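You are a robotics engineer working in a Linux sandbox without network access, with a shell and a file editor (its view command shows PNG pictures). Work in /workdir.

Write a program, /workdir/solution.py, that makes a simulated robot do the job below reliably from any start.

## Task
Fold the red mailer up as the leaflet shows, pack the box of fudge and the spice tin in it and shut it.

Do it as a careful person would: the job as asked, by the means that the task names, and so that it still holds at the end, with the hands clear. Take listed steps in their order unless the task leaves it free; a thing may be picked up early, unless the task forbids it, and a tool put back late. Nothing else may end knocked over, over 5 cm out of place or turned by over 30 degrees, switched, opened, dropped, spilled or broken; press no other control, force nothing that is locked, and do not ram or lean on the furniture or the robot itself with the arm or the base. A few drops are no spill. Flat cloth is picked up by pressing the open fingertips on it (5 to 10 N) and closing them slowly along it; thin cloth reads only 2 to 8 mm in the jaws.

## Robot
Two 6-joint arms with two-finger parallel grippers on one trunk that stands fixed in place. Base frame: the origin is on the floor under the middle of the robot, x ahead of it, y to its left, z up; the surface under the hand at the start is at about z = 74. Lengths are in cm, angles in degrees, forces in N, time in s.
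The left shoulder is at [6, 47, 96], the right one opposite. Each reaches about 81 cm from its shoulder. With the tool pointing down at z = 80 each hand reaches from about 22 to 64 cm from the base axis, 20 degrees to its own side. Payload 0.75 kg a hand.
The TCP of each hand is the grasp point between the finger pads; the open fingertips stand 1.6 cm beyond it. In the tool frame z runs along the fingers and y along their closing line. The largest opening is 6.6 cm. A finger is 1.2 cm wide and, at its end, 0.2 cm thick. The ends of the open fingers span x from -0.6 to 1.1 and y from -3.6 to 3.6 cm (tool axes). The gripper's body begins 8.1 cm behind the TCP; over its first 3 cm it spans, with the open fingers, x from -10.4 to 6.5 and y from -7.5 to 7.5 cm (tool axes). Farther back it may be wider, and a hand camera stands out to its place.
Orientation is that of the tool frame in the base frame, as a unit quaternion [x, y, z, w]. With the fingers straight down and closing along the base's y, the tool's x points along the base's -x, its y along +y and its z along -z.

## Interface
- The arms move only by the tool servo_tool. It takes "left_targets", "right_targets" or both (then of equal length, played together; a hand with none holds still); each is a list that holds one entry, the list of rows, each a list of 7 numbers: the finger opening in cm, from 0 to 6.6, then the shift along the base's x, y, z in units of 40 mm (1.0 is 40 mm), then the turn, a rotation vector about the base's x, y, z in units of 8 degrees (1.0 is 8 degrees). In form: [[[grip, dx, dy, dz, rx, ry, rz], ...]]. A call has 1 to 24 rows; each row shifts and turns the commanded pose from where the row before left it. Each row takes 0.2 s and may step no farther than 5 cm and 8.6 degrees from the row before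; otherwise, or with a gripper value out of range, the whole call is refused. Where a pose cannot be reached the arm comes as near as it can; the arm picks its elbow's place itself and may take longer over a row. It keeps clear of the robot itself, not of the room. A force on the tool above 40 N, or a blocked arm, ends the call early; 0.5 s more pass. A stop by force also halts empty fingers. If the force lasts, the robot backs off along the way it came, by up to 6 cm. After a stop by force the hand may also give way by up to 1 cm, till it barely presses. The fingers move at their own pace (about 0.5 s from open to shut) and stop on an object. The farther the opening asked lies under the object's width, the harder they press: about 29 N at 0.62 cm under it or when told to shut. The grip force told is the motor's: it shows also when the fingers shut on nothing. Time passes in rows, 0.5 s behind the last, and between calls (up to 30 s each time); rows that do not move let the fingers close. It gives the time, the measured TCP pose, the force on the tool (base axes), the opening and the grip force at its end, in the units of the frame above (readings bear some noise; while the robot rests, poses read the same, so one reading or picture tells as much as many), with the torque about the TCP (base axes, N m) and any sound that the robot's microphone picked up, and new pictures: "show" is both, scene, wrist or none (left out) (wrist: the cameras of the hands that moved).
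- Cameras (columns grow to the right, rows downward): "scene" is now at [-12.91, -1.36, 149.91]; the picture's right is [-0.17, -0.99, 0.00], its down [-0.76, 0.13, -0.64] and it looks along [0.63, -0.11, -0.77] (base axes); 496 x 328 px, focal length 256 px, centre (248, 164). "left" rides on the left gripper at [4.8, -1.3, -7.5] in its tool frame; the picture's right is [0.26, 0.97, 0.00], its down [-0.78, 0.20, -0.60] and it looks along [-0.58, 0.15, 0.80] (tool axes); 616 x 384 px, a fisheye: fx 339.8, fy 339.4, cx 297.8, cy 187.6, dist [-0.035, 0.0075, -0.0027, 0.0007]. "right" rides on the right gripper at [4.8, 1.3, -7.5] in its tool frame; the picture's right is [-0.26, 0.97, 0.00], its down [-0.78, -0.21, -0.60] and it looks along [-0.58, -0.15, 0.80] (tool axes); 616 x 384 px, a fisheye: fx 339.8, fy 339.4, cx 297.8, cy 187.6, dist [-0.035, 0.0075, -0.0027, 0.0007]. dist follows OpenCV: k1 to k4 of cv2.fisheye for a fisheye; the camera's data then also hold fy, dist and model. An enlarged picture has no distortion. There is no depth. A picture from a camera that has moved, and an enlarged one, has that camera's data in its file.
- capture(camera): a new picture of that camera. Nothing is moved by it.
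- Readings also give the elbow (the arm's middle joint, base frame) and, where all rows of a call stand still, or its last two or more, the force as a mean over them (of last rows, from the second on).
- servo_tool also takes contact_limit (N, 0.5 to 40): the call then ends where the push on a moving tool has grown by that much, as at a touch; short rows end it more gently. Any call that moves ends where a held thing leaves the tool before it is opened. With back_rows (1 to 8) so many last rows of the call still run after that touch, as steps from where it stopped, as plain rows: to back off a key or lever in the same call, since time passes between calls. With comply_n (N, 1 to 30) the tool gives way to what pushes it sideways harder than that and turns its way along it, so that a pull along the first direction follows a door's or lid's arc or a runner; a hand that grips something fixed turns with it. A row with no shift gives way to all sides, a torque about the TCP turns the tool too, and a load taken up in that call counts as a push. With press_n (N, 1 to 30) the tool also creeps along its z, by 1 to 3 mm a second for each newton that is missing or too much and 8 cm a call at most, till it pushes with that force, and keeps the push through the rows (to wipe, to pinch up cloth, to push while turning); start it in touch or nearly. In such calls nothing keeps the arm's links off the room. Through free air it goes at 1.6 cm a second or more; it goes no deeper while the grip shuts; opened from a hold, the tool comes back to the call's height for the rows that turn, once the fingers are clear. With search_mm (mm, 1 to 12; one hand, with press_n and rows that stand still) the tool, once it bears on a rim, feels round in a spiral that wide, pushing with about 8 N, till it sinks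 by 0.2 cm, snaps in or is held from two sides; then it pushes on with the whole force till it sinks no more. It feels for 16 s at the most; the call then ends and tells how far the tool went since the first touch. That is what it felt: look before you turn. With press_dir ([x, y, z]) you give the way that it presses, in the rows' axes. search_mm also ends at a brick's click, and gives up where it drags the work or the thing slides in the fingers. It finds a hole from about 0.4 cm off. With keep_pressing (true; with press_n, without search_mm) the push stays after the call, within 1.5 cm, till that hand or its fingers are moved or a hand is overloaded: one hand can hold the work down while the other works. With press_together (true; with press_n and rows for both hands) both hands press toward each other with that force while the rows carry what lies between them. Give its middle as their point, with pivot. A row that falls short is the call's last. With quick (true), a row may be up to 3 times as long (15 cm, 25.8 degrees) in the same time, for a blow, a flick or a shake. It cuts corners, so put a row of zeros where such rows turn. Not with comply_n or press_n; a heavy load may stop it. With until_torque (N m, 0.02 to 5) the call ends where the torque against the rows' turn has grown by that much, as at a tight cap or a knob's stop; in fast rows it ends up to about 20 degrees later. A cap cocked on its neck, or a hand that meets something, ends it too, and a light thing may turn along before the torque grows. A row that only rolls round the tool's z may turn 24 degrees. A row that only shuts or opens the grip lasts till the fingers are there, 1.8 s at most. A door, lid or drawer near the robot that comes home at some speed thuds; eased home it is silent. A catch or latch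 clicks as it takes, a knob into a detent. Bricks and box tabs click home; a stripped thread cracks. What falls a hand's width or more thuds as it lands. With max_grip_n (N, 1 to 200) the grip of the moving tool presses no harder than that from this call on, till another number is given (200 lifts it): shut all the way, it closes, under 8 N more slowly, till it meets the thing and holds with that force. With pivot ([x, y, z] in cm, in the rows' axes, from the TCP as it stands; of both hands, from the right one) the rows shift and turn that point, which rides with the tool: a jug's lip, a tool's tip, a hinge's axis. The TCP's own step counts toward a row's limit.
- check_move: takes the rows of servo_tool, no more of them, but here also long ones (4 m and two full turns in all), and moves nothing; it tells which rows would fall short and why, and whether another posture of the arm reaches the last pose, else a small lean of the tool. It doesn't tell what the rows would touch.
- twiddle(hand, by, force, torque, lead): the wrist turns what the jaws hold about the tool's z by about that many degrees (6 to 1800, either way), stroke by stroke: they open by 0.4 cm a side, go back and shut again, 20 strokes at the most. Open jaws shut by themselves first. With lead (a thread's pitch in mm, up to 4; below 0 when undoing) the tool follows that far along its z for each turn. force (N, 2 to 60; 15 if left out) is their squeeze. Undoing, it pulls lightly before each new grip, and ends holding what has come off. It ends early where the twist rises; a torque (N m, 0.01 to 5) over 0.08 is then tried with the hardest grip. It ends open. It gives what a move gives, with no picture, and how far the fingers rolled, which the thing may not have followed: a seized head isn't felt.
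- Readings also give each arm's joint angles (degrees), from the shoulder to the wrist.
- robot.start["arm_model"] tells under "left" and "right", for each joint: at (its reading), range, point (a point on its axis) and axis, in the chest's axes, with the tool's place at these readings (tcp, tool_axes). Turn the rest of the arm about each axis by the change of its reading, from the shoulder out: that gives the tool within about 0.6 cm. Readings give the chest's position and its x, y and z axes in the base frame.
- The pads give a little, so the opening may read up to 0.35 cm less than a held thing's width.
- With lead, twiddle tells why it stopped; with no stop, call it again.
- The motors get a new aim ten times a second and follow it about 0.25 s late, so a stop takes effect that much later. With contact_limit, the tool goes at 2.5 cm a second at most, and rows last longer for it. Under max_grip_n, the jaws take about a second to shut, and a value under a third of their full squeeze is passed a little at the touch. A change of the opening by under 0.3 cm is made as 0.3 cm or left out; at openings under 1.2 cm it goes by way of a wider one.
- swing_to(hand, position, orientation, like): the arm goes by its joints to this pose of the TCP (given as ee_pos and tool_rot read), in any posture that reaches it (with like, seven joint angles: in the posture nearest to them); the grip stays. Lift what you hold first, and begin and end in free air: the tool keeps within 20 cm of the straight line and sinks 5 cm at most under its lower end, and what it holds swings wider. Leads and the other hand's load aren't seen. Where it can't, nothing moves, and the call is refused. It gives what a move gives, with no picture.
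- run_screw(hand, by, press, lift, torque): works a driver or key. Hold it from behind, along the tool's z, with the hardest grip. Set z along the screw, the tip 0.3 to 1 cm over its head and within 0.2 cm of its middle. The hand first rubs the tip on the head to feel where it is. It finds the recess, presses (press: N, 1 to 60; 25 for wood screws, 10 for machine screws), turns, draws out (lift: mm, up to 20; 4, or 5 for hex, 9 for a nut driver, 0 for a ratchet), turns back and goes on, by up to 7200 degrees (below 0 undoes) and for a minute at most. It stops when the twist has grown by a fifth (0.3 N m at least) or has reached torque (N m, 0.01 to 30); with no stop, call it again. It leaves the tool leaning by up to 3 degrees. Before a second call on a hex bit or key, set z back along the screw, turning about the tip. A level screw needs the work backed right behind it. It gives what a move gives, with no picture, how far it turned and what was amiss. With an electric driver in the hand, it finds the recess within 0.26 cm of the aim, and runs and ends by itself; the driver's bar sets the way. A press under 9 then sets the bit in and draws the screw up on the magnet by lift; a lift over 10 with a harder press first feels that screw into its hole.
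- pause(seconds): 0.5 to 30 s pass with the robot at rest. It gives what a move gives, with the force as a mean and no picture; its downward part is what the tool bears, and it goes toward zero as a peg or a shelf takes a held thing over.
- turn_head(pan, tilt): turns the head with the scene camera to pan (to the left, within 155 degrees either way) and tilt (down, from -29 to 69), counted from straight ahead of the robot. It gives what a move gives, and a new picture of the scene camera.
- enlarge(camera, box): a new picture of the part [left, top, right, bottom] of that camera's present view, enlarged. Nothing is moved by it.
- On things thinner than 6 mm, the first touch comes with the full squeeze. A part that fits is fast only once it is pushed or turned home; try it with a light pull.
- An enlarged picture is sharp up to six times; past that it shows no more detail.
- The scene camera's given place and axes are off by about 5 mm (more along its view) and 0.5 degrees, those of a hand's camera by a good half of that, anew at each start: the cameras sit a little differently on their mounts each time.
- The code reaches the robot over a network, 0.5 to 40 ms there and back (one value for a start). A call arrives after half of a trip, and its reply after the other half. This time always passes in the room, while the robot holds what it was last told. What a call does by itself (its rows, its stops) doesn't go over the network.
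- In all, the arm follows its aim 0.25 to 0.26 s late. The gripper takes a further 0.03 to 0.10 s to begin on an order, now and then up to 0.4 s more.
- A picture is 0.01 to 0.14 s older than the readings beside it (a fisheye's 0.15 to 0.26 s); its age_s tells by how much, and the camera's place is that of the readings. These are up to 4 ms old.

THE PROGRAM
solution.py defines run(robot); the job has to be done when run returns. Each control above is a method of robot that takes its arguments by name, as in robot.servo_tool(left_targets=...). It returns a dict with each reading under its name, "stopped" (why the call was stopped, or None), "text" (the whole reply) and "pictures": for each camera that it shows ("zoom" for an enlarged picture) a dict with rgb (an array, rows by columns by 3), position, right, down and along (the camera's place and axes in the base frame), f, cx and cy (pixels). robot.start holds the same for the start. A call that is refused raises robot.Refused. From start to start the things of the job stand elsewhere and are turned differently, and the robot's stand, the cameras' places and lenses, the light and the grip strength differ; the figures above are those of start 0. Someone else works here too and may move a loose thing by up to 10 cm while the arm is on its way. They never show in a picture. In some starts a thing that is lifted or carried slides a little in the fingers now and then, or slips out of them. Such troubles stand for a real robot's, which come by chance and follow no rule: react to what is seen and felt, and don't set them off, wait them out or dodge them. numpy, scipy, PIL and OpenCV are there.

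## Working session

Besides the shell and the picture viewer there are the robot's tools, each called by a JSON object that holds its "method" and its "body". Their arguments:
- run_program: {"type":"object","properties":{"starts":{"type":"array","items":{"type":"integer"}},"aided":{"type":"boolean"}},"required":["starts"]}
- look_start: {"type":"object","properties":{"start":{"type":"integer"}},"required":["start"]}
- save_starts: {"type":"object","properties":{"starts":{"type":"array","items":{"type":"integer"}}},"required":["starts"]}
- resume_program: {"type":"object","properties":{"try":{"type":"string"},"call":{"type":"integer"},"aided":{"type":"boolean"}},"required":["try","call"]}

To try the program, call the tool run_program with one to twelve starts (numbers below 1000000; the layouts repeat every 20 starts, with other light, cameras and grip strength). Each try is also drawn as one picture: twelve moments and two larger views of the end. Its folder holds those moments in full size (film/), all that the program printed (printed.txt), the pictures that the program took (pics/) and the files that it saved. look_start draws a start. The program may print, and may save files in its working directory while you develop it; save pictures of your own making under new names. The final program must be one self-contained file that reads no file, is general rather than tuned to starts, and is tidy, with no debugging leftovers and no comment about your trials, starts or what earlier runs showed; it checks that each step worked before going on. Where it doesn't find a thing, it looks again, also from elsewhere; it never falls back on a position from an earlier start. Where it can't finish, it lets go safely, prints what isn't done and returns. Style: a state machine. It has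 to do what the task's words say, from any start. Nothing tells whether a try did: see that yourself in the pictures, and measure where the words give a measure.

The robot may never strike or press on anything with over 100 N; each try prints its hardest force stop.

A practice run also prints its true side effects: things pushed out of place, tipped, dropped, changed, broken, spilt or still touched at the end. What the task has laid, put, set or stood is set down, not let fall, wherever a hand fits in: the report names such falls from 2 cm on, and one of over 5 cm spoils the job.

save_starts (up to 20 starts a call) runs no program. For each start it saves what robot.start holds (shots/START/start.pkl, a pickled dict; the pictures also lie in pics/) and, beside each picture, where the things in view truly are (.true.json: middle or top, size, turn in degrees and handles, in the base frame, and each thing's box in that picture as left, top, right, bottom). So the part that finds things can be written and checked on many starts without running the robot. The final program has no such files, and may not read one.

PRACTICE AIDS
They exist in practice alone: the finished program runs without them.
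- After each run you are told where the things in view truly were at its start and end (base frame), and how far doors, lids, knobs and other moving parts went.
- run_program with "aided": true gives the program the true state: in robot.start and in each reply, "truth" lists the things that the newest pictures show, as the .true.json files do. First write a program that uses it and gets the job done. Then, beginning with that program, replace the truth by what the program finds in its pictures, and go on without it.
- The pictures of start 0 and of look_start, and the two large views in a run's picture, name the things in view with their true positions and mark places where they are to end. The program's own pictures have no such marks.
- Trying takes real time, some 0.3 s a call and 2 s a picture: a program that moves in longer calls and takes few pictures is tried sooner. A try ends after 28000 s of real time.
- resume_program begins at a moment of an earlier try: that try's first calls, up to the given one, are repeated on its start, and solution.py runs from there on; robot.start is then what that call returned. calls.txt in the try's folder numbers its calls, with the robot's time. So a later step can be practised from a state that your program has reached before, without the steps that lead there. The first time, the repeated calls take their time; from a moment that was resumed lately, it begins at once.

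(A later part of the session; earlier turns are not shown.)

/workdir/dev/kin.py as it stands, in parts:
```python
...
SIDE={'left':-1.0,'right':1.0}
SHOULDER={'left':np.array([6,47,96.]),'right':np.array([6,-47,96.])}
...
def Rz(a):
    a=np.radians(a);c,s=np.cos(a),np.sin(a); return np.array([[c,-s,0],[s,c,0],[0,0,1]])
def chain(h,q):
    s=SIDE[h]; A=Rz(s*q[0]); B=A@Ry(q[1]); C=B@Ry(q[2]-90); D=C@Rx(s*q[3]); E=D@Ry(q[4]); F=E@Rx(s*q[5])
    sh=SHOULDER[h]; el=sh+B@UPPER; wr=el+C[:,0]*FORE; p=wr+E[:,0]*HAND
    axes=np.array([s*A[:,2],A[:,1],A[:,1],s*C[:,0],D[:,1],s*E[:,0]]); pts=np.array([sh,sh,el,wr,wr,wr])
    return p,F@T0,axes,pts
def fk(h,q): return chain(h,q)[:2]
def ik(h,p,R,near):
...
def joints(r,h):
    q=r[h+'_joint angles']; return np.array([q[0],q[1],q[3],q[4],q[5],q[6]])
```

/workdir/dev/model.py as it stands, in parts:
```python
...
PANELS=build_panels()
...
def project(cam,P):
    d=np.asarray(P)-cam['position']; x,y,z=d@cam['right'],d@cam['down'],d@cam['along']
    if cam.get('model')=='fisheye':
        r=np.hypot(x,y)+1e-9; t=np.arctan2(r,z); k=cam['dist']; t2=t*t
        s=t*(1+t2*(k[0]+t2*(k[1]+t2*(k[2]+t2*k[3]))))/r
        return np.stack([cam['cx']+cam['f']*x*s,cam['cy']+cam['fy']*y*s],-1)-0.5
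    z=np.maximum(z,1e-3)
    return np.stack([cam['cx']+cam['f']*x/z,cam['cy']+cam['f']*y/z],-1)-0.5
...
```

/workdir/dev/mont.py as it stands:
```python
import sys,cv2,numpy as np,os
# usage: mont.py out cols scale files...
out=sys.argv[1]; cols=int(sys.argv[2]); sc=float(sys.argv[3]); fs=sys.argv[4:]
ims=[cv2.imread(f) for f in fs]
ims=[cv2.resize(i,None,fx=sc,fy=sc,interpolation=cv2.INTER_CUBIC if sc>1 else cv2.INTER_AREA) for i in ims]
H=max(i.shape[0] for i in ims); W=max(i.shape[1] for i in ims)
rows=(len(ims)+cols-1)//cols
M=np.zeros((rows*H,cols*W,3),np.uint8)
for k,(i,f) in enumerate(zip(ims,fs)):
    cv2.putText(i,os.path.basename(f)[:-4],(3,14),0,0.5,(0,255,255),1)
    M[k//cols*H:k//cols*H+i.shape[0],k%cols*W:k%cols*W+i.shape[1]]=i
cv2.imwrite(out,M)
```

```bash
cd /workdir; cat shots/18/pics/*scene*.true.json 2>/dev/null | python3 -c "
import json,sys
d=json.load(sys.stdin)
for t in (d if isinstance(d,list) else d.get('things',d)): print(t)
" | cut -c1-420; ls shots/18 shots/18/pics; ls runs/007_start18 runs/007_start18/film
```

```text
{'name': 'red mailer', 'centre': [34.2, 13.7, 74.1], 'size': [17.6, 10.8, 0.3], 'yaw': -103.0, 'tilt': 0, 'foot_top_z': [74.0, 74.3], 'box': [212, 135, 255, 163]}
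{'name': 'box of fudge', 'centre': [38.4, -12.9, 74.9], 'size': [9.8, 5.2, 1.9], 'yaw': -23.0, 'tilt': 0, 'foot_top_z': [74.0, 75.9], 'box': [282, 135, 301, 156]}
{'name': 'red mailer inside', 'top': [34.6, 13.6, 74.3], 'size': [13.2, 8.1], 'yaw': -103.0}
{'name': 'spice tin', 'centre': [53.7, -12.4, 74.9], 'size': [5.6, 5.6, 1.9], 'yaw': 63.0, 'tilt': 0, 'foot_top_z': [74.0, 75.9], 'box': [285, 115, 297, 126]}
{'name': 'red mailer right inner wall', 'centre': [29.8, -5.0, 74.1], 'handles': [[29.3, -7.4, 74.1]], 'moves': 'turns', 'axis': [-0.97, 0.23, 0.0], 'pivot': [30.6, -1.9, 74.1], 'now': 0.0, 'shut_open': [90.0, 0.0], 'box': [263, 150, 283, 172]}
{'name': 'red mailer right wall top', 'centre': [30.6, -1.6, 74.1], 'moves': 'turns', 'axis': [-0.97, 0.23, 0.0], 'pivot': [30.7, -1.3, 74.1], 'now': 0.0, 'shut_open': [90.0, 0.0]}
{'name': 'red mailer right outer wall', 'centre': [31.5, 1.9, 74.1], 'moves': 'turns', 'axis': [-0.97, 0.23, 0.0], 'pivot': [32.2, 5.1, 74.1], 'now': -0.0, 'shut_open': [90.0, 0.0], 'box': [247, 145, 269, 168]}
{'name': 'red mailer right back ear', 'centre': [40.0, 1.1, 74.1], 'handles': [[39.2, -0.6, 74.1]], 'moves': 'turns', 'axis': [-0.97, 0.23, 0.0], 'pivot': [40.8, 3.4, 74.1], 'now': 0.0, 'shut_open': [90.0, 0.0], 'box': [255, 135, 268, 147]}
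{'name': 'red mailer right lid wing', 'centre': [48.6, -0.1, 74.1], 'handles': [[49.0, -2.7, 74.1]], 'moves': 'turns', 'axis': [-0.97, 0.23, 0.0], 'pivot': [49.0, 2.2, 74.1], 'now': 0.0, 'shut_open': [90.0, 0.0], 'box': [258, 119, 273, 134]}
{'name': 'red mailer right front ear', 'centre': [23.5, 5.0, 74.1], 'handles': [[23.4, 3.2, 74.1]], 'moves': 'turns', 'axis': [-0.97, 0.23, 0.0], 'pivot': [23.8, 7.4, 74.1], 'now': -0.0, 'shut_open': [90.0, 0.0], 'box': [243, 164, 257, 174]}
{'name': 'red mailer front wall', 'centre': [25.9, 15.6, 74.1], 'moves': 'turns', 'axis': [0.23, 0.97, 0.0], 'pivot': [29.0, 14.9, 74.1], 'now': -0.0, 'shut_open': [90.0, 0.0], 'box': [206, 152, 247, 172]}
{'name': 'red mailer back wall', 'centre': [42.7, 11.7, 74.1], 'moves': 'turns', 'axis': [-0.23, -0.97, 0.0], 'pivot': [39.5, 12.4, 74.1], 'now': -0.0, 'shut_open': [90.0, 0.0], 'box': [221, 125, 259, 144]}
{'name': 'red mailer left outer wall', 'centre': [37.0, 25.4, 74.1], 'moves': 'turns', 'axis': [0.97, -0.23, 0.0], 'pivot': [36.3, 22.2, 74.1], 'now': -0.0, 'shut_open': [90.0, 0.0], 'box': [199, 131, 221, 152]}
{'name': 'red mailer left front ear', 'centre': [28.5, 26.2, 74.1], 'handles': [[29.3, 27.9, 74.1]], 'moves': 'turns', 'axis': [0.97, -0.23, 0.0], 'pivot': [27.7, 23.9, 74.1], 'now': -0.0, 'shut_open': [90.0, 0.0], 'box': [198, 150, 211, 164]}
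{'name': 'red mailer lid', 'centre': [50.9, 9.7, 74.1], 'moves': 'turns', 'axis': [-0.23, -0.97, 0.0], 'pivot': [45.8, 10.9, 74.1], 'now': -0.0, 'shut_open': [90.0, 0.0], 'box': [229, 111, 264, 134]}
{'name': 'red mailer left back ear', 'centre': [45.0, 22.3, 74.1], 'handles': [[45.1, 24.1, 74.1]], 'moves': 'turns', 'axis': [0.97, -0.23, 0.0], 'pivot': [44.7, 19.9, 74.1], 'now': 0.0, 'shut_open': [90.0, 0.0], 'box': [213, 124, 226, 134]}
shots/18:
pics
start.pkl

shots/18/pics:
000_left.json
000_left.png
000_left.true.json
000_right.json
000_right.png
000_right.true.json
000_scene.json
000_scene.png
000_scene.true.json
runs/007_start18:
calls.txt
film
film.png
pics
printed.txt
solution.py

runs/007_start18/film:
00_0s.png
01_13s.png
02_19s.png
03_31s.png
04_47s.png
05_55s.png
06_73s.png
07_82s.png
08_101s.png
09_112s.png
10_121s.png
11_132s.png
```

View /workdir/runs/007_start18/film.png

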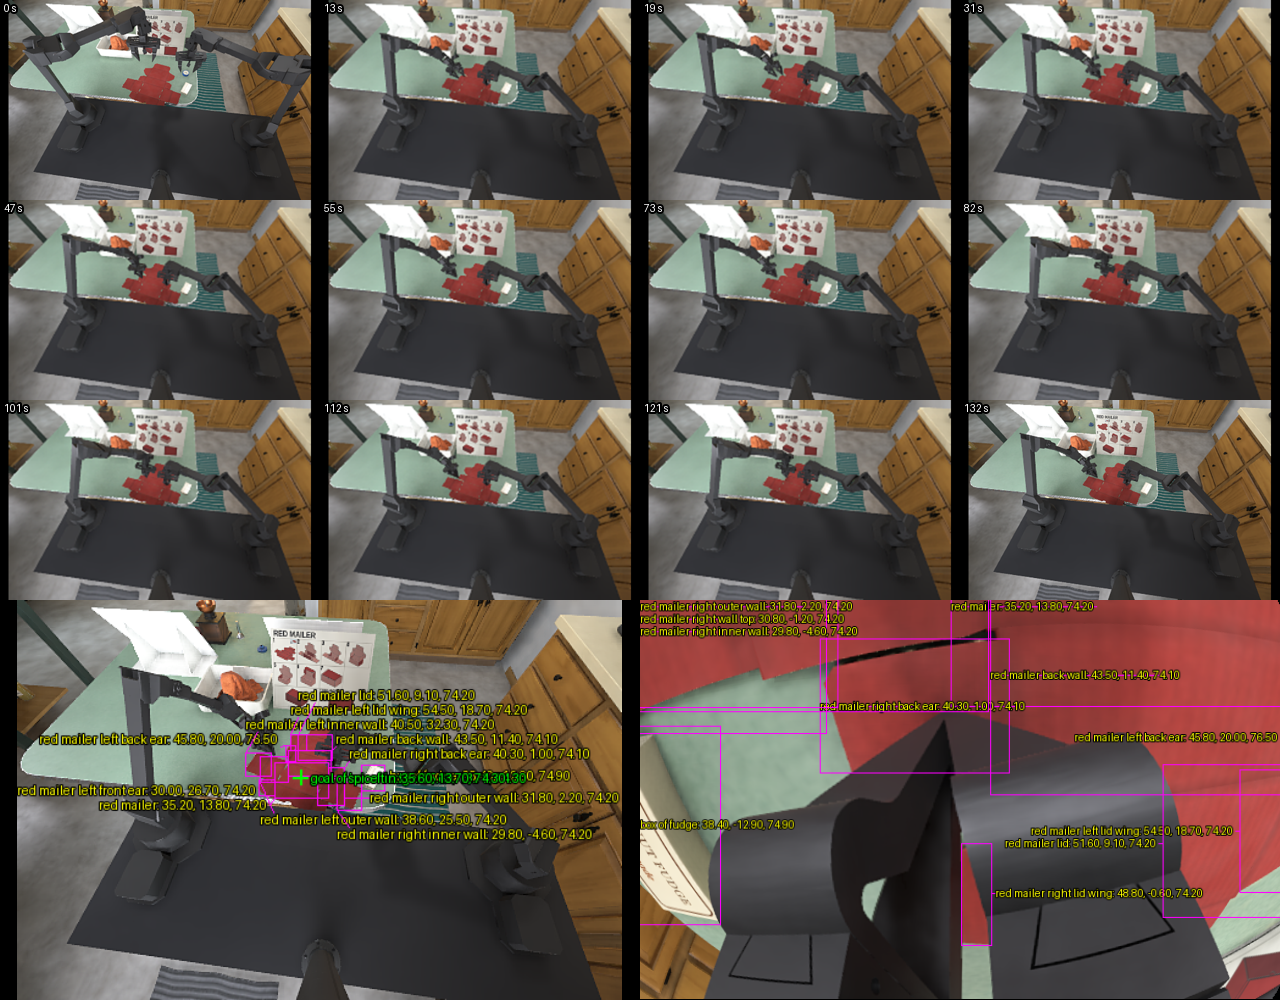

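```bash
cd /workdir; ls runs/002_start10/pics runs/003_start17/pics | head -40; ls *.png /tmp/*.png 2>/dev/null | head -30
```

```text
runs/002_start10/pics:
000_left.json
000_left.png
000_right.json
000_right.png
000_scene.json
000_scene.png
001_left.json
001_left.png
001_right.json
001_right.png
001_scene.json
001_scene.png
002_zoom.json
002_zoom.png
003_zoom.json
003_zoom.png
004_zoom.json
004_zoom.png
005_zoom.json
005_zoom.png
006_zoom.json
006_zoom.png
007_zoom.json
007_zoom.png

runs/003_start17/pics:
000_left.json
000_left.png
000_right.json
000_right.png
000_scene.json
000_scene.png
020_zoom.json
020_zoom.png
021_zoom.json
021_zoom.png
023_zoom.json
023_zoom.png
024_zoom.json
/tmp/f_008_start18_01left.png
/tmp/f_008_start18_01right.png
/tmp/f_008_start18_06left.png
/tmp/f_008_start18_06right.png
/tmp/f_008_start18_07left.png
/tmp/f_008_start18_07right.png
/tmp/f_008_start18_08left.png
/tmp/f_008_start18_08right.png
/tmp/f_008_start18_09left.png
/tmp/f_008_start18_09right.png
/tmp/f_008_start18_14left.png
/tmp/f_008_start18_14right.png
/tmp/f_008_start18_15left.png
/tmp/f_008_start18_15right.png
/tmp/f_008_start18_16left.png
/tmp/f_008_start18_16right.png
/tmp/f_008_start18_17left.png
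/tmp/f_008_start18_17right.png
/tmp/f_008_start18_22left.png
/tmp/f_008_start18_22right.png
/tmp/f_008_start18_23left.png
/tmp/f_008_start18_23right.png
/tmp/f_008_start18_24left.png
/tmp/f_008_start18_24right.png
/tmp/f_008_start18_25left.png
/tmp/f_008_start18_25right.png
/tmp/f_008_start18_30left.png
/tmp/f_008_start18_30right.png
/tmp/f_008_start18_31left.png
/tmp/f_008_start18_31right.png
```

```bash
cd /workdir; python3 dev/mont.py /tmp/m.png 3 1 runs/002_start10/pics/00[2-7]_zoom.png
```

```text
(no output)
```

View /tmp/m.png

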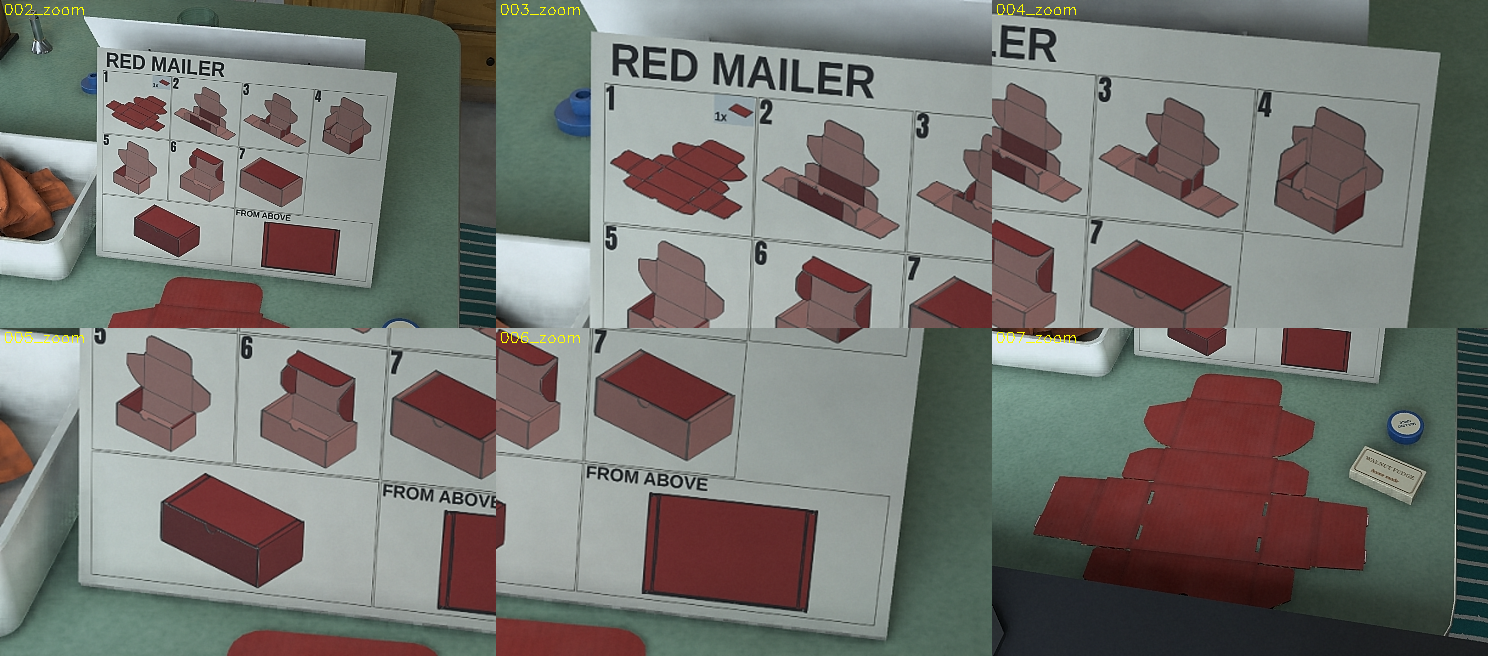

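```bash
cd /workdir/dev; cat > fit1.py <<'E'
L=pickle.load(open('/workdir/runs/009_start18/sys.pkl','rb'))
for h in ('left',):
    for l in L:
        r=l['r']; qm=ik(h,np.array(r[h+'_ee_pos']),Rot.from_quat(r[h+'_tool_rot']).as_matrix(),joints(r,h)); qc=l['traj'][h][-1]
        print(f"{l['kind']:6s} t={r['t']:6.1f} qc",qc.round(1),'err',(qm-qc).round(2),'F',np.array(r[h+'_wrist_force']))
E
cat lib0.py kin.py fit1.py > /tmp/x.py; python3 /tmp/x.py | head -75
```

```text
start  t=   0.0 qc [51.2 13.3 72.7 -0.  94.7 51.1] err [0. 0. 0. 0. 0. 0.] F [ 0.6 -0.3 -0.7]
pause  t=   2.5 qc [51.2 13.3 72.7 -0.  94.7 51.1] err [-0.    0.03 -0.06 -0.    0.03 -0.  ] F [0.3 0.7 0.5]
zero   t=   3.2 qc [51.2 13.3 72.7 -0.  94.7 51.1] err [-0.    0.03 -0.09 -0.    0.05 -0.  ] F [-0.5  0.8 -1. ]
big    t=   8.6 qc [ 25.  10. 105.   0.  65.  25.] err [-0.09  0.49  0.23  0.41  0.37 -0.61] F [ 3.1 -2.2 -1.1]
j0     t=   9.5 qc [ 28.  10. 105.   0.  65.  25.] err [-0.75  0.23  0.51  0.55  0.03 -0.85] F [ 3.8 -1.2 -0.5]
j0     t=  10.4 qc [ 29.  10. 105.   0.  65.  25.] err [-0.67  0.29  0.41  0.5   0.23 -0.79] F [ 0.9 -1.1 -1. ]
j0     t=  11.4 qc [ 28.  10. 105.   0.  65.  25.] err [-0.19  0.25  0.41  0.55  0.38 -0.98] F [-0.8 -0.2 -1.9]
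j0     t=  12.3 qc [ 27.  10. 105.   0.  65.  25.] err [-0.13  0.16  0.46  0.44  0.2  -0.72] F [ 1.3 -0.4 -1.5]
j0     t=  13.2 qc [ 26.  10. 105.   0.  65.  25.] err [-0.21  0.18  0.43  0.48  0.32 -0.68] F [ 1.  -0.6 -1.9]
j0     t=  14.1 qc [ 23.  10. 105.   0.  65.  25.] err [-0.3   0.18  0.52  0.4   0.14 -0.76] F [ 2.4 -1.1 -1.8]
j0     t=  15.1 qc [ 24.  10. 105.   0.  65.  25.] err [-0.43  0.16  0.55  0.41  0.13 -0.57] F [ 1.1 -0.5 -1.7]
j0     t=  16.1 qc [ 25.  10. 105.   0.  65.  25.] err [-0.57  0.13  0.54  0.42  0.16 -0.63] F [ 0.6 -0.2 -0.6]
j1     t=  17.0 qc [ 25.  13. 105.   0.  65.  25.] err [-0.55 -1.33  0.5   0.47  0.15 -0.65] F [-0.6  1.3  1.1]
j1     t=  17.9 qc [ 25.  14. 105.   0.  65.  25.] err [-0.51 -1.42  0.6   0.61 -0.03 -0.67] F [-2.2  1.2 -0.1]
j1     t=  18.9 qc [ 25.  13. 105.   0.  65.  25.] err [-0.38 -0.31  0.6   0.5   0.16 -0.49] F [-0.1  0.7  0.1]
j1     t=  19.8 qc [ 25.  12. 105.   0.  65.  25.] err [-0.29  0.62  0.68  0.45  0.05 -0.38] F [ 2.2 -1.9 -0.8]
j1     t=  20.7 qc [ 25.  11. 105.   0.  65.  25.] err [-0.34  0.6   0.65  0.6   0.02 -0.48] F [ 1.4 -1.1 -1.8]
j1     t=  21.7 qc [ 25.   8. 105.   0.  65.  25.] err [-0.24  0.69  0.62  0.53  0.09 -0.35] F [ 0.6 -1.  -1.3]
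j1     t=  22.6 qc [ 25.   9. 105.   0.  65.  25.] err [-0.28 -0.31  0.51  0.53  0.19 -0.38] F [ 1.6 -0.5 -0.1]
j1     t=  23.5 qc [ 25.  10. 105.   0.  65.  25.] err [-0.31 -1.36  0.59  0.59  0.02 -0.44] F [-0.4  0.7  1.3]
j2     t=  24.4 qc [ 25.  10. 108.   0.  65.  25.] err [-0.23 -1.36  0.49  0.5  -0.07 -0.33] F [ 1.  -0.7  0.2]
j2     t=  25.4 qc [ 25.  10. 109.   0.  65.  25.] err [-0.2  -1.33  0.12  0.36  0.09 -0.24] F [0.2 0.3 1.8]
j2     t=  26.3 qc [ 25.  10. 108.   0.  65.  25.] err [-0.18 -1.31  1.03  0.36  0.16 -0.22] F [-1.8  1.3 -0.9]
j2     t=  27.2 qc [ 25.  10. 107.   0.  65.  25.] err [-0.28 -1.25  0.9   0.5   0.16 -0.39] F [-2.6  1.6 -0.4]
j2     t=  28.1 qc [ 25.  10. 106.   0.  65.  25.] err [-0.28 -1.25  1.08  0.53  0.21 -0.39] F [-2.5  1.2  0.3]
j2     t=  29.1 qc [ 25.  10. 103.   0.  65.  25.] err [-0.23 -1.14  0.78  0.46  0.27 -0.3 ] F [-3.2  1.8  0. ]
j2     t=  30.0 qc [ 25.  10. 104.   0.  65.  25.] err [-0.25 -1.18  0.29  0.57  0.01 -0.37] F [ 0.4 -1.   1.1]
j2     t=  30.9 qc [ 25.  10. 105.   0.  65.  25.] err [-0.22 -1.1   0.4   0.64  0.06 -0.37] F [ 1.4 -0.7  1.1]
j3     t=  31.9 qc [ 25.  10. 105.   3.  65.  25.] err [-0.17 -1.12  0.51  0.18  0.04 -0.47] F [ 1.8 -0.1  0.9]
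j3     t=  32.8 qc [ 25.  10. 105.   4.  65.  25.] err [-0.21 -1.17  0.63 -0.02 -0.11 -0.5 ] F [-0.3  0.1 -0.1]
j3     t=  33.8 qc [ 25.  10. 105.   3.  65.  25.] err [-0.33 -1.16  0.65  0.75 -0.05 -0.41] F [-0.3  0.1  1.2]
j3     t=  34.7 qc [ 25.  10. 105.   2.  65.  25.] err [-0.38 -1.17  0.68  0.9  -0.08 -0.57] F [-1.3  0.5  1.7]
j3     t=  35.7 qc [ 25.  10. 105.   1.  65.  25.] err [-0.34 -1.15  0.66  0.55 -0.03 -0.64] F [-1.3 -0.2 -0.5]
j3     t=  36.7 qc [ 25.  10. 105.  -2.  65.  25.] err [-0.48 -1.09  0.59  1.05  0.26 -0.89] F [-2.4 -0.3  0.3]
j3     t=  37.8 qc [ 25.  10. 105.  -1.  65.  25.] err [-0.43 -1.09  0.61  0.28  0.15 -0.81] F [-0.9  0.8  1. ]
j3     t=  38.7 qc [ 25.  10. 105.   0.  65.  25.] err [-0.49 -1.05  0.55  0.42 -0.05 -0.78] F [-1.2  0.6  0.2]
j4     t=  39.8 qc [ 25.  10. 105.   0.  68.  25.] err [-0.53 -1.12  0.65  0.47 -0.47 -0.83] F [ 0.2 -0.1  1. ]
j4     t=  40.7 qc [ 25.  10. 105.   0.  69.  25.] err [-0.48 -1.05  0.58  0.48 -0.33 -0.78] F [-0.2 -0.1 -0.3]
j4     t=  41.6 qc [ 25.  10. 105.   0.  68.  25.] err [-0.47 -1.09  0.63  0.48  0.66 -0.77] F [-2.4  1.4 -0.1]
j4     t=  42.5 qc [ 25.  10. 105.   0.  67.  25.] err [-0.43 -1.01  0.52  0.37  0.35 -0.7 ] F [-0.2  0.7  0.3]
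j4     t=  43.5 qc [ 25.  10. 105.   0.  66.  25.] err [-0.45 -1.02  0.52  0.52  0.54 -0.77] F [-2.4  0.5  0.1]
j4     t=  44.4 qc [ 25.  10. 105.   0.  63.  25.] err [-0.48 -0.99  0.6   0.55  0.15 -0.72] F [ 2.1 -0.4  0.6]
j4     t=  45.3 qc [ 25.  10. 105.   0.  64.  25.] err [-0.41 -1.05  0.74  0.53 -0.41 -0.75] F [ 0.8 -0.1 -0.2]
j4     t=  46.3 qc [ 25.  10. 105.   0.  65.  25.] err [-0.33 -1.03  0.75  0.48 -0.43 -0.65] F [0.3 1.2 0.2]
j5     t=  47.2 qc [ 25.  10. 105.   0.  65.  28.] err [-0.26 -0.97  0.7   0.23 -0.08 -0.61] F [-1.   0.3 -0.8]
j5     t=  48.1 qc [ 25.  10. 105.   0.  65.  29.] err [-0.33 -0.93  0.64  0.4  -0.02 -0.95] F [ 0.2  0.3 -0.5]
j5     t=  49.0 qc [ 25.  10. 105.   0.  65.  28.] err [-0.32 -0.95  0.66  0.4  -0.02 -0.4 ] F [-1.7  1.1 -0.6]
j5     t=  50.0 qc [ 25.  10. 105.   0.  65.  27.] err [-0.34 -1.01  0.71  0.46  0.11 -0.58] F [-2.1  0.7 -0.6]
j5     t=  50.9 qc [ 25.  10. 105.   0.  65.  26.] err [-0.34 -1.01  0.7   0.46  0.11 -0.39] F [-0.1 -0.4  0.1]
j5     t=  51.8 qc [ 25.  10. 105.   0.  65.  23.] err [-0.36 -0.96  0.66  0.46  0.12 -0.04] F [ 0.  -0.2  0.4]
j5     t=  52.8 qc [ 25.  10. 105.   0.  65.  24.] err [-0.38 -0.98  0.68  0.58  0.06 -0.77] F [-2.4 -0.2 -0.2]
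j5     t=  53.7 qc [ 25.  10. 105.   0.  65.  25.] err [-0.31 -1.03  0.78  0.53 -0.35 -0.65] F [ 1.1 -0.8  1.1]
pause  t=  55.2 qc [ 25.  10. 105.   0.  65.  25.] err [-0.28 -0.95  0.73  0.47 -0.23 -0.6 ] F [ 1.1 -1.   0.3]
pause  t=  58.7 qc [ 25.  10. 105.   0.  65.  25.] err [-0.28 -0.93  0.86  0.47 -0.37 -0.6 ] F [ 1.1 -0.7  0.5]
big    t=  64.0 qc [ 25.  22.  85.  45.  70. -30.] err [-0.58 -0.64  0.85  0.41  0.5   0.08] F [-4.2  0.9 -0.2]
j3     t=  65.0 qc [ 25.  22.  85.  48.  70. -30.] err [-0.54 -0.48  0.7   0.71  0.57 -0.46] F [-0.7  1.4  0.8]
j3     t=  65.9 qc [ 25.  22.  85.  49.  70. -30.] err [-0.42 -0.53  0.67  0.5   0.41 -0.24] F [-2.   0.7 -0.4]
j3     t=  66.8 qc [ 25.  22.  85.  48.  70. -30.] err [-0.47 -0.5   0.68  0.98  0.41 -0.31] F [ 0.  -0.4  0.6]
j3     t=  67.8 qc [ 25.  22.  85.  47.  70. -30.] err [-0.43 -0.51  0.74  1.21  0.27 -0.21] F [-1.3  0.4 -0.2]
j3     t=  68.7 qc [ 25.  22.  85.  46.  70. -30.] err [-0.45 -0.48  0.77  0.9   0.36 -0.36] F [-2.7  0.6 -1. ]
j3     t=  69.6 qc [ 25.  22.  85.  43.  70. -30.] err [-0.43 -0.4   0.61  0.85  0.44 -0.06] F [-1.1  0.5 -0.3]
j3     t=  70.5 qc [ 25.  22.  85.  44.  70. -30.] err [-0.4  -0.38  0.46  0.32  0.57 -0.04] F [-3.   1.1 -0.4]
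j3     t=  71.5 qc [ 25.  22.  85.  45.  70. -30.] err [-0.43 -0.2   0.21  0.47  0.78 -0.26] F [-3.4  2.   0.3]
j4     t=  72.4 qc [ 25.  22.  85.  45.  73. -30.] err [-0.37 -0.33  0.4   0.75 -0.15  0.01] F [ 0.1 -0.1  1.3]
j4     t=  73.3 qc [ 25.  22.  85.  45.  74. -30.] err [-0.38 -0.27  0.35  0.76  0.16 -0.14] F [-0.8  0.  -0.3]
j4     t=  74.2 qc [ 25.  22.  85.  45.  73. -30.] err [-0.38 -0.29  0.42  0.88  0.63 -0.18] F [0.  0.8 1. ]
j4     t=  75.2 qc [ 25.  22.  85.  45.  72. -30.] err [-0.36 -0.22  0.29  0.79  0.73 -0.31] F [-0.1 -0.1  1.6]
j4     t=  76.1 qc [ 25.  22.  85.  45.  71. -30.] err [-0.39 -0.24  0.32  0.77  1.01 -0.08] F [-2.7  1.7 -0.1]
j4     t=  77.0 qc [ 25.  22.  85.  45.  68. -30.] err [-0.4  -0.19  0.31  0.82  0.81 -0.02] F [0.3 1.3 0. ]
j4     t=  78.0 qc [ 25.  22.  85.  45.  69. -30.] err [-0.37 -0.23  0.51  0.79  0.2  -0.17] F [ 0.4  0.6 -0.1]
j4     t=  78.9 qc [ 25.  22.  85.  45.  70. -30.] err [-0.37 -0.21  0.64  0.78  0.05 -0.15] F [ 0.7  0.6 -0.7]
j5     t=  79.8 qc [ 25.  22.  85.  45.  70. -27.] err [-0.43 -0.21  0.73  0.93  0.28 -0.75] F [-1.   0.7 -0.7]
j5     t=  80.7 qc [ 25.  22.  85.  45.  70. -26.] err [-0.41 -0.19  0.7   0.87  0.39 -0.49] F [0.3 0.6 0.6]
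j5     t=  81.7 qc [ 25.  22.  85.  45.  70. -27.] err [-0.41 -0.18  0.71  0.87  0.37 -0.13] F [ 1.5 -0.9  0. ]
j5     t=  82.6 qc [ 25.  22.  85.  45.  70. -28.] err [-0.39 -0.2   0.72  0.76  0.34  0.03] F [-0.2  0.1  0.3]
```

```bash
cd /workdir/dev; cat > fit2.py <<'E'
from scipy.optimize import least_squares
def grav_feats(h,q):
    p,R,ax,pts=chain(h,q)
    g=np.array([0,0,-1.0])
    # per joint: torque from unit masses at: elbow, wrist, hand z offset, hand x offset
    F=np.zeros((6,4))
    for j in range(6):
        t=lambda d: ax[j]@np.cross(d,g)
        if j<2: F[j,0]=t(pts[2]-pts[1])/30
        if j<3: F[j,1]=t(pts[3]-pts[2])/30
        F[j,2]=t(R[:,2]); F[j,3]=t(R[:,0])
    return F
D={}
for run in ('18','38','53'):
    L=pickle.load(open(f'/workdir/runs/009_start{run}/sys.pkl','rb'))
    for h in SIDE:
        S=[]
        for l in L:
            r=l['r']; p=np.array(r[h+'_ee_pos']); R=Rot.from_quat(r[h+'_tool_rot']).as_matrix()
            qm=ik(h,p,R,joints(r,h)); S.append(dict(t=r['t'],traj=np.array(l['traj'][h]),qm=qm,p=p,R=R,kind=l['kind'],G=grav_feats(h,l['traj'][h][-1])))
        D[run,h]=S
def sim(S,x,j):
    f,tau,b=x[:3]; e=0; qp=S[0]['traj'][-1][j]; tp=0; out=[]
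    for s in S:
        q=s['traj'][-1][j]; e=np.clip(e-(q-qp),-f,f) if abs(q-qp)>1e-6 else e*np.exp(-(s['t']-tp)*abs(tau)); qp=q; tp=s['t']
        out.append(e+b+s['G'][j]@x[3:7])
    return np.array(out)
for key,S in D.items():
    h=key[1]; E=np.array([s['qm']-s['traj'][-1] for s in S]); P=np.zeros_like(E)
    for j in range(6):
        sol=least_squares(lambda x: np.r_[(sim(S,x,j)-E[:,j])[3:],x[2:]*0.1],[0.5,0.03,0,0,0,0,0]); P[:,j]=sim(S,sol.x,j)
        print(key,j,sol.x,'rms',np.std(sol.fun[:-5]).round(2))
    C=np.array([s['p']-fk(h,s['traj'][-1]+P[i])[0] for i,s in enumerate(S)]); C0=np.array([s['p']-fk(h,s['traj'][-1])[0] for i,s in enumerate(S)])
    print('   cart rms',C[3:].std(0),'raw',np.sqrt((C0[3:]**2).mean(0)),'step',np.diff(C[3:],axis=0).std(0))
    if key==('18','left'): keep=C
    if key==('18','right'): keep2=C
import matplotlib; matplotlib.use('Agg'); import matplotlib.pyplot as plt
fig,a=plt.subplots(2,1,figsize=(12,7)); a[0].plot(keep); a[1].plot(keep2); plt.savefig('/tmp/p.png')
E
cat lib0.py kin.py fit2.py > /tmp/x.py; python3 /tmp/x.py
```

```text
('18', 'left') 0 [ 0.19  1.28 -0.38  0.    0.    0.    0.  ] rms 0.09
('18', 'left') 1 [ 0.92  0.03 -2.05  3.58  0.08  1.15 -0.17] rms 0.09
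('18', 'left') 2 [ 0.35  0.29  0.99  0.    0.23 -0.65  0.62] rms 0.13
('18', 'left') 3 [ 0.25  0.53  1.1   0.   -0.    0.77  1.55] rms 0.13
('18', 'left') 4 [ 0.34  1.96 -0.36 -0.    0.   -6.39 -0.43] rms 0.24
('18', 'left') 5 [ 0.35 -0.   -1.03 -0.    0.    0.   -1.04] rms 0.34
   cart rms [0.09 0.06 0.07] raw [0.24 0.2  0.38] step [0.07 0.05 0.05]
('18', 'right') 0 [ 0.15  0.4  -0.31  0.    0.    0.    0.  ] rms 0.07
('18', 'right') 1 [ 0.92  0.03 -3.55  4.18  1.71  0.78 -0.19] rms 0.11
('18', 'right') 2 [ 0.58  0.22  1.7   0.   -1.16 -0.47  0.68] rms 0.1
('18', 'right') 3 [0.22 0.28 1.49 0.   0.   1.44 1.99] rms 0.15
('18', 'right') 4 [ 0.37  1.17 -0.08  0.   -0.   -7.05 -0.58] rms 0.23
('18', 'right') 5 [ 0.3   0.   -1.1   0.    0.    0.   -2.11] rms 0.44
   cart rms [0.08 0.07 0.08] raw [0.15 0.11 0.41] step [0.07 0.05 0.06]
('38', 'left') 0 [ 0.14  0.29 -0.23  0.    0.    0.    0.  ] rms 0.12
('38', 'left') 1 [ 1.04 -0.03 -3.02  2.57  2.2   1.18  0.08] rms 0.18
('38', 'left') 2 [ 0.36  0.11  1.68  0.   -1.73 -0.68 -0.44] rms 0.2
('38', 'left') 3 [ 0.26  0.02  0.88 -0.   -0.    0.67  1.57] rms 0.18
('38', 'left') 4 [ 0.28  0.43 -0.44 -0.    0.   -0.56 -0.63] rms 0.33
('38', 'left') 5 [ 0.2   0.   -0.69 -0.    0.    0.   -1.41] rms 0.37
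   cart rms [0.1  0.09 0.14] raw [0.28 0.18 0.61] step [0.1 0.1 0.2]
('38', 'right') 0 [ 0.2   1.   -0.19  0.    0.    0.    0.  ] rms 0.11
('38', 'right') 1 [ 1.04 -0.07 -2.96  2.97  3.16  0.68  1.25] rms 0.21
('38', 'right') 2 [ 0.48  0.32  1.71 -0.   -2.42 -0.51 -0.62] rms 0.29
('38', 'right') 3 [ 0.17 11.41  1.09  0.    0.    1.28  2.07] rms 0.27
('38', 'right') 4 [ 0.28  0.9  -0.12  0.   -0.   -0.2  -0.61] rms 0.32
('38', 'right') 5 [ 0.23  0.   -0.89 -0.    0.    0.   -2.29] rms 0.45
   cart rms [0.13 0.08 0.15] raw [0.24 0.19 0.69] step [0.14 0.1  0.19]
('53', 'left') 0 [ 0.16  1.03 -0.24  0.    0.    0.    0.  ] rms 0.13
('53', 'left') 1 [ 1.2  -0.   -3.16  4.07  1.54  1.    0.01] rms 0.23
('53', 'left') 2 [ 0.35 -0.    1.19  0.   -0.46 -0.33  0.71] rms 0.23
('53', 'left') 3 [ 0.16  0.02  1.34 -0.    0.    1.26  1.77] rms 0.23
('53', 'left') 4 [ 0.19 15.52 -0.25  0.    0.   -1.82 -0.82] rms 0.4
('53', 'left') 5 [ 0.26 -0.   -1.17  0.    0.    0.   -2.33] rms 0.51
   cart rms [0.13 0.08 0.12] raw [0.26 0.15 0.72] step [0.17 0.1  0.17]
('53', 'right') 0 [ 0.16  0.22 -0.31  0.    0.    0.    0.  ] rms 0.15
('53', 'right') 1 [ 1.09  0.1  -2.48  3.08  2.05  0.8   0.7 ] rms 0.2
('53', 'right') 2 [ 0.33  0.17  0.82  0.   -0.72 -0.12 -0.2 ] rms 0.26
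('53', 'right') 3 [ 0.23  0.02  1.   -0.    0.    0.77  1.1 ] rms 0.26
('53', 'right') 4 [ 0.22 -0.   -0.64  0.   -0.   -0.41 -1.11] rms 0.51
('53', 'right') 5 [ 0.21  0.18 -0.95  0.    0.    0.   -1.82] rms 0.41
   cart rms [0.13 0.09 0.16] raw [0.26 0.16 0.82] step [0.14 0.09 0.18]Traceback (most recent call last):
  File "/tmp/x.py", line 154, in <module>
    import matplotlib; matplotlib.use('Agg'); import matplotlib.pyplot as plt
    ^^^^^^^^^^^^^^^^^
ModuleNotFoundError: No module named 'matplotlib'
```

```bash
cd /workdir/dev; cat > fit3.py <<'E'
from scipy.optimize import least_squares
def grav_feats(h,q):
    p,R,ax,pts=chain(h,q)
    A=np.cross([0,0,-1.0],ax)
    F=np.column_stack([A@(pts[2]-pts[1])/30,A@(pts[3]-pts[2])/30,A@R[:,2],A@R[:,0]])
    F[2:,0]=0; F[3:,1]=0
    return F
D={}
for run in ('18','38','53'):
    L=pickle.load(open(f'/workdir/runs/009_start{run}/sys.pkl','rb'))
    for h in SIDE:
        S=[]
        for l in L:
            r=l['r']; p=np.array(r[h+'_ee_pos']); R=Rot.from_quat(r[h+'_tool_rot']).as_matrix()
            qm=ik(h,p,R,joints(r,h)); qc=np.array(l['traj'][h][-1]); pc,Rc,ax,pts=chain(h,qc)
            J=np.vstack([np.radians(np.cross(ax,pc-pts)).T,ax.T])
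            S.append(dict(t=r['t'],qc=qc,qm=qm,p=p,R=R,pc=pc,Rc=Rc,J=J,Ji=np.linalg.inv(J),kind=l['kind'],G=grav_feats(h,qm)))
        D[run,h]=S
def play(S,f,tau):
    e=np.zeros(6); qp=S[0]['qc']; tp=0; out=[]
    for s in S:
        d=s['qc']-qp; e=np.where(abs(d)>1e-6,np.clip(e-d,-f,f),e*np.exp(-(s['t']-tp)*np.abs(tau))); qp=s['qc']; tp=s['t']; out.append(e)
    return np.array(out)
keys=list(D)
for mode in ('cart','cart_tool','joint','none'):
    def res(x,raw=False):
        f=x[:6]; tau=x[6:12]; m=x[12:16]; c=np.r_[0,1,x[16:20]]; out=[]
        for k,key in enumerate(keys):
            S=D[key]; o=x[20+6*k:26+6*k]; E=play(S,f,tau); r=[]
            for i,s in enumerate(S):
                if mode=='cart': off=s['Ji']@o
                elif mode=='cart_tool': off=s['Ji']@np.r_[o[:3],s['Rc']@o[3:]]
                elif mode=='joint': off=o
                else: off=0
                r.append(E[i]+c*(s['G']@m)+off-(s['qm']-s['qc']))
            r=np.array(r)[3:]
            out.append(np.array([s['J']@v for s,v in zip(S[3:],r)]) if raw else (r/[0.12,0.15,0.2,0.3,0.3,0.4]).ravel())
        return out if raw else np.r_[np.concatenate(out),x[20:]*0.01]
    x0=np.r_[[0.17,1,0.4,0.22,0.28,0.25],[0.3,0.03,0.2,0.3,0.5,0.1],[3,2,1,0],[1,1,1,1],np.zeros(36)]
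    sol=least_squares(res,x0,max_nfev=25); x=sol.x
    print(mode,'cost',sol.cost,'f',x[:6],'tau',x[6:12],'m',x[12:16],'c',x[16:20])
    for k,(key,r) in enumerate(zip(keys,res(x,True))):
        s=D[key][0]; sag=np.r_[0,1,x[16:20]]*(s['G']@x[12:16])
        print('  ',key,'off',x[20+6*k:26+6*k],'sag0',s['J']@sag if mode!='joint' else sag,'rms',np.sqrt((r**2).mean(0)))
E
cat lib0.py kin.py fit3.py > /tmp/x.py; timeout 500 python3 /tmp/x.py
```

```text
cart cost 1094.4554958113079 f [0.16 0.96 0.4  0.24 0.27 0.18] tau [0.68 0.03 0.15 0.59 0.79 0.  ] m [ 1.09  0.66 -0.06  0.19] c [ 2.59  2.89  2.59 -1.9 ]
   ('18', 'left') off [ 0.16 -0.01  1.05 -1.03 -0.83 -0.25] sag0 [ 0.01  0.22 -1.47  1.9   0.99  0.03] rms [0.06 0.08 0.08 0.14 0.17 0.21]
   ('18', 'right') off [ 0.26  0.18  1.22  1.17 -0.7   0.3 ] sag0 [-0.1  -0.39 -1.72 -2.12  1.04  0.03] rms [0.07 0.1  0.09 0.16 0.25 0.3 ]
   ('38', 'left') off [ 0.19 -0.06  0.9  -0.79 -0.71 -0.07] sag0 [-0.07  0.23 -1.34  1.51  1.19 -0.  ] rms [0.07 0.08 0.16 0.19 0.28 0.24]
   ('38', 'right') off [ 0.26  0.17  1.11  0.93 -0.7   0.18] sag0 [-0.19 -0.35 -1.5  -1.65  1.24  0.05] rms [0.08 0.08 0.16 0.18 0.23 0.25]
   ('53', 'left') off [ 0.21 -0.17  1.14 -1.07 -0.71 -0.39] sag0 [-0.07  0.33 -1.62  2.04  1.03 -0.01] rms [0.09 0.09 0.13 0.17 0.33 0.29]
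   ('53', 'right') off [ 0.21  0.06  0.92  0.86 -0.63  0.31] sag0 [-0.11 -0.37 -1.42 -1.86  0.98  0.04] rms [0.07 0.11 0.16 0.2  0.26 0.31]
cart_tool cost 709.8079192966502 f [0.15 0.96 0.4  0.22 0.27 0.21] tau [0.04 0.04 0.14 0.24 0.38 1.07] m [0.67 0.98 0.02 0.  ] c [  0.36  21.5   23.41 -21.14]
   ('18', 'left') off [-0.09  0.08  0.91  0.92 -0.85  0.05] sag0 [ 0.08 -0.09 -1.11  1.25  0.98  0.  ] rms [0.06 0.06 0.08 0.13 0.16 0.15]
   ('18', 'right') off [ 0.02  0.08  1.09 -1.1  -0.78  0.06] sag0 [-0.03 -0.05 -1.32 -1.38  1.    0.  ] rms [0.07 0.05 0.09 0.12 0.19 0.17]
   ('38', 'left') off [-0.03  0.01  0.77  0.67 -0.78 -0.01] sag0 [ 0.06 -0.04 -1.05  1.03  1.16 -0.  ] rms [0.07 0.07 0.15 0.17 0.23 0.18]
   ('38', 'right') off [ 0.01  0.1   0.98 -0.81 -0.8   0.01] sag0 [-0.04 -0.05 -1.18 -1.12  1.18  0.  ] rms [0.08 0.07 0.16 0.16 0.22 0.17]
   ('53', 'left') off [-0.03 -0.09  0.99  1.05 -0.76  0.08] sag0 [ 0.01 -0.   -1.24  1.33  1.   -0.  ] rms [0.09 0.06 0.12 0.14 0.2  0.14]
   ('53', 'right') off [-0.03 -0.01  0.8  -0.87 -0.73 -0.03] sag0 [-0.   -0.01 -1.08 -1.23  0.98  0.  ] rms [0.07 0.06 0.15 0.15 0.2  0.18]
joint cost 1777.808026035465 f [0.16 1.07 0.37 0.27 0.3  0.24] tau [ 0.71  0.05  0.21  0.45  1.23 -0.  ] m [ 3.59  1.27  1.36 -0.22] c [-0.33  0.36 -1.23  7.94]
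   ('18', 'left') off [-0.38 -3.22  1.08  0.79  0.2  -0.98] sag0 [ 0.    2.91 -0.46  0.06 -0.15 -0.02] rms [0.09 0.12 0.11 0.38 0.18 0.31]
   ('18', 'right') off [-0.31 -3.06  0.45  1.06  0.59 -0.95] sag0 [ 0.    3.5  -0.46  0.06 -0.14 -0.02] rms [0.07 0.15 0.12 0.37 0.27 0.37]
   ('38', 'left') off [-0.23 -2.85  0.92  0.71  0.16 -0.74] sag0 [ 0.    2.71 -0.47  0.05 -0.19 -0.01] rms [0.11 0.13 0.19 0.43 0.31 0.28]
   ('38', 'right') off [-0.19 -2.9   0.48  0.89  0.5  -0.87] sag0 [ 0.    3.14 -0.47  0.05 -0.18 -0.01] rms [0.12 0.14 0.19 0.34 0.25 0.37]
   ('53', 'left') off [-0.24 -2.97  0.61  1.06  0.46 -1.14] sag0 [ 0.    3.28 -0.46  0.06 -0.15 -0.02] rms [0.12 0.14 0.13 0.38 0.34 0.42]
   ('53', 'right') off [-0.31 -2.85  0.84  0.87  0.27 -0.97] sag0 [ 0.    2.79 -0.46  0.06 -0.15 -0.01] rms [0.13 0.1  0.16 0.31 0.32 0.38]
none cost 6589.832343137021 f [0.16 1.01 0.35 0.35 0.23 0.21] tau [ 0.47  0.04  0.23 11.44  7.51  0.13] m [4.05 0.69 0.63 2.63] c [-0.14 -0.48 -0.11 -0.56]
   ('18', 'left') off [0. 0. 0. 0. 0. 0.] sag0 [-0.26 -0.23 -0.62  0.22  1.44 -0.08] rms [0.09 0.21 0.17 0.51 0.4  0.39]
   ('18', 'right') off [0. 0. 0. 0. 0. 0.] sag0 [-0.3   0.19 -1.31 -0.85  1.89 -0.05] rms [0.12 0.11 0.18 0.61 0.41 0.34]
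   ('38', 'left') off [0. 0. 0. 0. 0. 0.] sag0 [-0.28 -0.14 -0.21 -0.25  0.98 -0.01] rms [0.11 0.16 0.37 0.58 0.6  0.31]
   ('38', 'right') off [0. 0. 0. 0. 0. 0.] sag0 [-0.28  0.14 -0.64 -0.13  1.39 -0.09] rms [0.11 0.12 0.28 0.6  0.5  0.39]
   ('53', 'left') off [0. 0. 0. 0. 0. 0.] sag0 [-0.28 -0.22 -1.03  0.6   1.73  0.01] rms [0.13 0.12 0.23 0.66 0.62 0.51]
   ('53', 'right') off [0. 0. 0. 0. 0. 0.] sag0 [-0.3   0.17 -0.51 -0.11  1.35 -0.08] rms [0.09 0.11 0.31 0.6  0.57 0.45]
```

```bash
cd /workdir/dev; cat > top.py <<'E'
import glob
tiles=[]
for s in range(20):
    st=pickle.load(open(f'/workdir/shots/{s}/start.pkl','rb')); pic=st['pictures']['scene']
    T=json.load(open(f'/workdir/shots/{s}/pics/000_scene.true.json')); T=T if isinstance(T,list) else T.get('things',T); T={t['name']:t for t in T}
    k=3.0; xs=np.arange(90,5,-1/k); ys=np.arange(60,-45,-1/k); X,Y=np.meshgrid(xs,ys,indexing='ij')
    xy=project(pic,np.stack([X,Y,np.full_like(X,74)],-1)); im=cv2.remap(pic['rgb'][...,::-1].copy(),xy[...,0].astype('f4'),xy[...,1].astype('f4'),cv2.INTER_CUBIC)
    px=lambda p:(int((60-p[1])*k),int((90-p[0])*k))
    m=T['red mailer']; M=Rz(m['yaw'])[:2,:2]
    for n,p in PANELS.items(): cv2.polylines(im,[np.array([px(m['centre'][:2]+M@q) for q in np.array(p[3])])],True,(0,255,255),1)
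    for h in SIDE: cv2.circle(im,px(SHOULDER[h]),int(60*k),(255,128,0),1)
    for n in ('box of fudge','spice tin'):
        if n in T: cv2.circle(im,px(T[n]['centre']),8,(255,0,255),1)
    cv2.line(im,px((5,0)),px((90,0)),(255,255,255),1)
    cv2.putText(im,str(s),(3,15),0,0.6,(0,255,255),2); tiles.append(im)
    print(s,m['centre'][:2],m['yaw'],[(T[n]['centre'][:2],T[n]['yaw'],T[n]['size']) for n in ('box of fudge','spice tin') if n in T],m['size'])
cv2.imwrite('/tmp/top.png',np.vstack([np.hstack(tiles[i:i+5]) for i in range(0,20,5)]))
E
cat lib0.py kin.py model.py top.py > /tmp/x.py; python3 /tmp/x.py
```

```text
0 [37.1, 13.8] -60.0 [([46.4, -17.6], 20.0, [9.8, 5.2, 1.9]), ([61.3, -19.2], -130.0, [5.6, 5.6, 1.9])] [17.6, 10.8, 0.3]
1 [23.4, 22.7] -88.0 [([49.4, -10.2], 63.0, [9.8, 5.2, 1.9]), ([46.8, 4.1], -145.0, [5.6, 5.6, 1.9])] [17.6, 10.8, 0.3]
2 [42.0, 14.8] -66.0 [([36.7, -13.6], 39.0, [9.8, 5.2, 1.9]), ([66.1, -13.9], 101.0, [5.6, 5.6, 1.9])] [17.6, 10.8, 0.3]
3 [40.9, 19.2] -68.0 [([36.0, -2.6], 10.0, [9.8, 5.2, 1.9]), ([60.9, -5.5], -155.0, [5.6, 5.6, 1.9])] [17.6, 10.8, 0.3]
4 [24.3, 5.7] -100.0 [([46.7, -13.1], 52.0, [9.8, 5.2, 1.9]), ([35.0, -18.5], -111.0, [5.6, 5.6, 1.9])] [17.6, 10.8, 0.3]
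5 [30.0, 9.6] -55.0 [([42.2, -18.6], -20.0, [9.8, 5.2, 1.9]), ([54.0, -5.1], -6.0, [5.6, 5.6, 1.9])] [17.6, 10.8, 0.3]
6 [23.8, 14.0] -87.0 [([40.4, -4.8], 109.0, [9.8, 5.2, 1.9]), ([52.3, -6.3], -115.0, [5.6, 5.6, 1.9])] [17.6, 10.8, 0.3]
7 [35.7, 18.1] -80.0 [([60.3, -8.1], -101.0, [9.8, 5.2, 1.9]), ([40.7, -13.2], -173.0, [5.6, 5.6, 1.9])] [17.6, 10.8, 0.3]
8 [28.2, -2.3] -119.0 [([24.6, -32.7], 44.0, [9.8, 5.2, 1.9]), ([42.5, -28.7], 133.0, [5.6, 5.6, 1.9])] [17.6, 10.8, 0.3]
9 [35.1, 18.1] -123.0 [([41.1, -9.7], 100.0, [9.8, 5.2, 1.9]), ([53.4, -7.6], -18.0, [5.6, 5.6, 1.9])] [17.6, 10.8, 0.3]
10 [33.0, 22.6] -88.0 [([44.4, -1.9], -110.0, [9.8, 5.2, 1.9]), ([53.8, -3.9], 113.0, [5.6, 5.6, 1.9])] [17.6, 10.8, 0.3]
11 [42.8, 9.5] -170.0 [([45.7, -31.1], -58.0, [9.8, 5.2, 1.9]), ([49.4, -21.6], 179.0, [5.6, 5.6, 1.9])] [17.6, 10.8, 0.3]
12 [41.3, 19.9] -156.0 [([25.4, -4.3], -11.0, [9.8, 5.2, 1.9]), ([43.0, -20.5], -81.0, [5.6, 5.6, 1.9])] [17.6, 10.8, 0.3]
13 [33.2, 8.8] -50.0 [([48.3, -19.3], 10.0, [9.8, 5.2, 1.9]), ([59.1, -10.1], -24.0, [5.6, 5.6, 1.9])] [17.6, 10.8, 0.3]
14 [25.1, 3.9] -88.0 [([39.0, -13.5], -132.0, [9.8, 5.2, 1.9]), ([53.9, -14.8], 173.0, [5.6, 5.6, 1.9])] [17.6, 10.8, 0.3]
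15 [26.7, 21.4] -89.0 [([33.9, -5.0], 44.0, [9.8, 5.2, 1.9]), ([52.4, 3.9], 64.0, [5.6, 5.6, 1.9])] [17.6, 10.8, 0.3]
16 [29.9, 19.6] -69.0 [([51.1, -2.8], -153.0, [9.8, 5.2, 1.9]), ([48.5, -12.3], -79.0, [5.6, 5.6, 1.9])] [17.6, 10.8, 0.3]
17 [38.2, 24.4] -82.0 [([34.9, -10.7], 18.0, [9.8, 5.2, 1.9]), ([47.6, -8.2], -31.0, [5.6, 5.6, 1.9])] [17.6, 10.8, 0.3]
18 [34.2, 13.7] -103.0 [([38.4, -12.9], -23.0, [9.8, 5.2, 1.9]), ([53.7, -12.4], 63.0, [5.6, 5.6, 1.9])] [17.6, 10.8, 0.3]
19 [28.2, 21.5] -79.0 [([31.6, -6.5], -3.0, [9.8, 5.2, 1.9]), ([50.5, -0.5], 63.0, [5.6, 5.6, 1.9])] [17.6, 10.8, 0.3]
```

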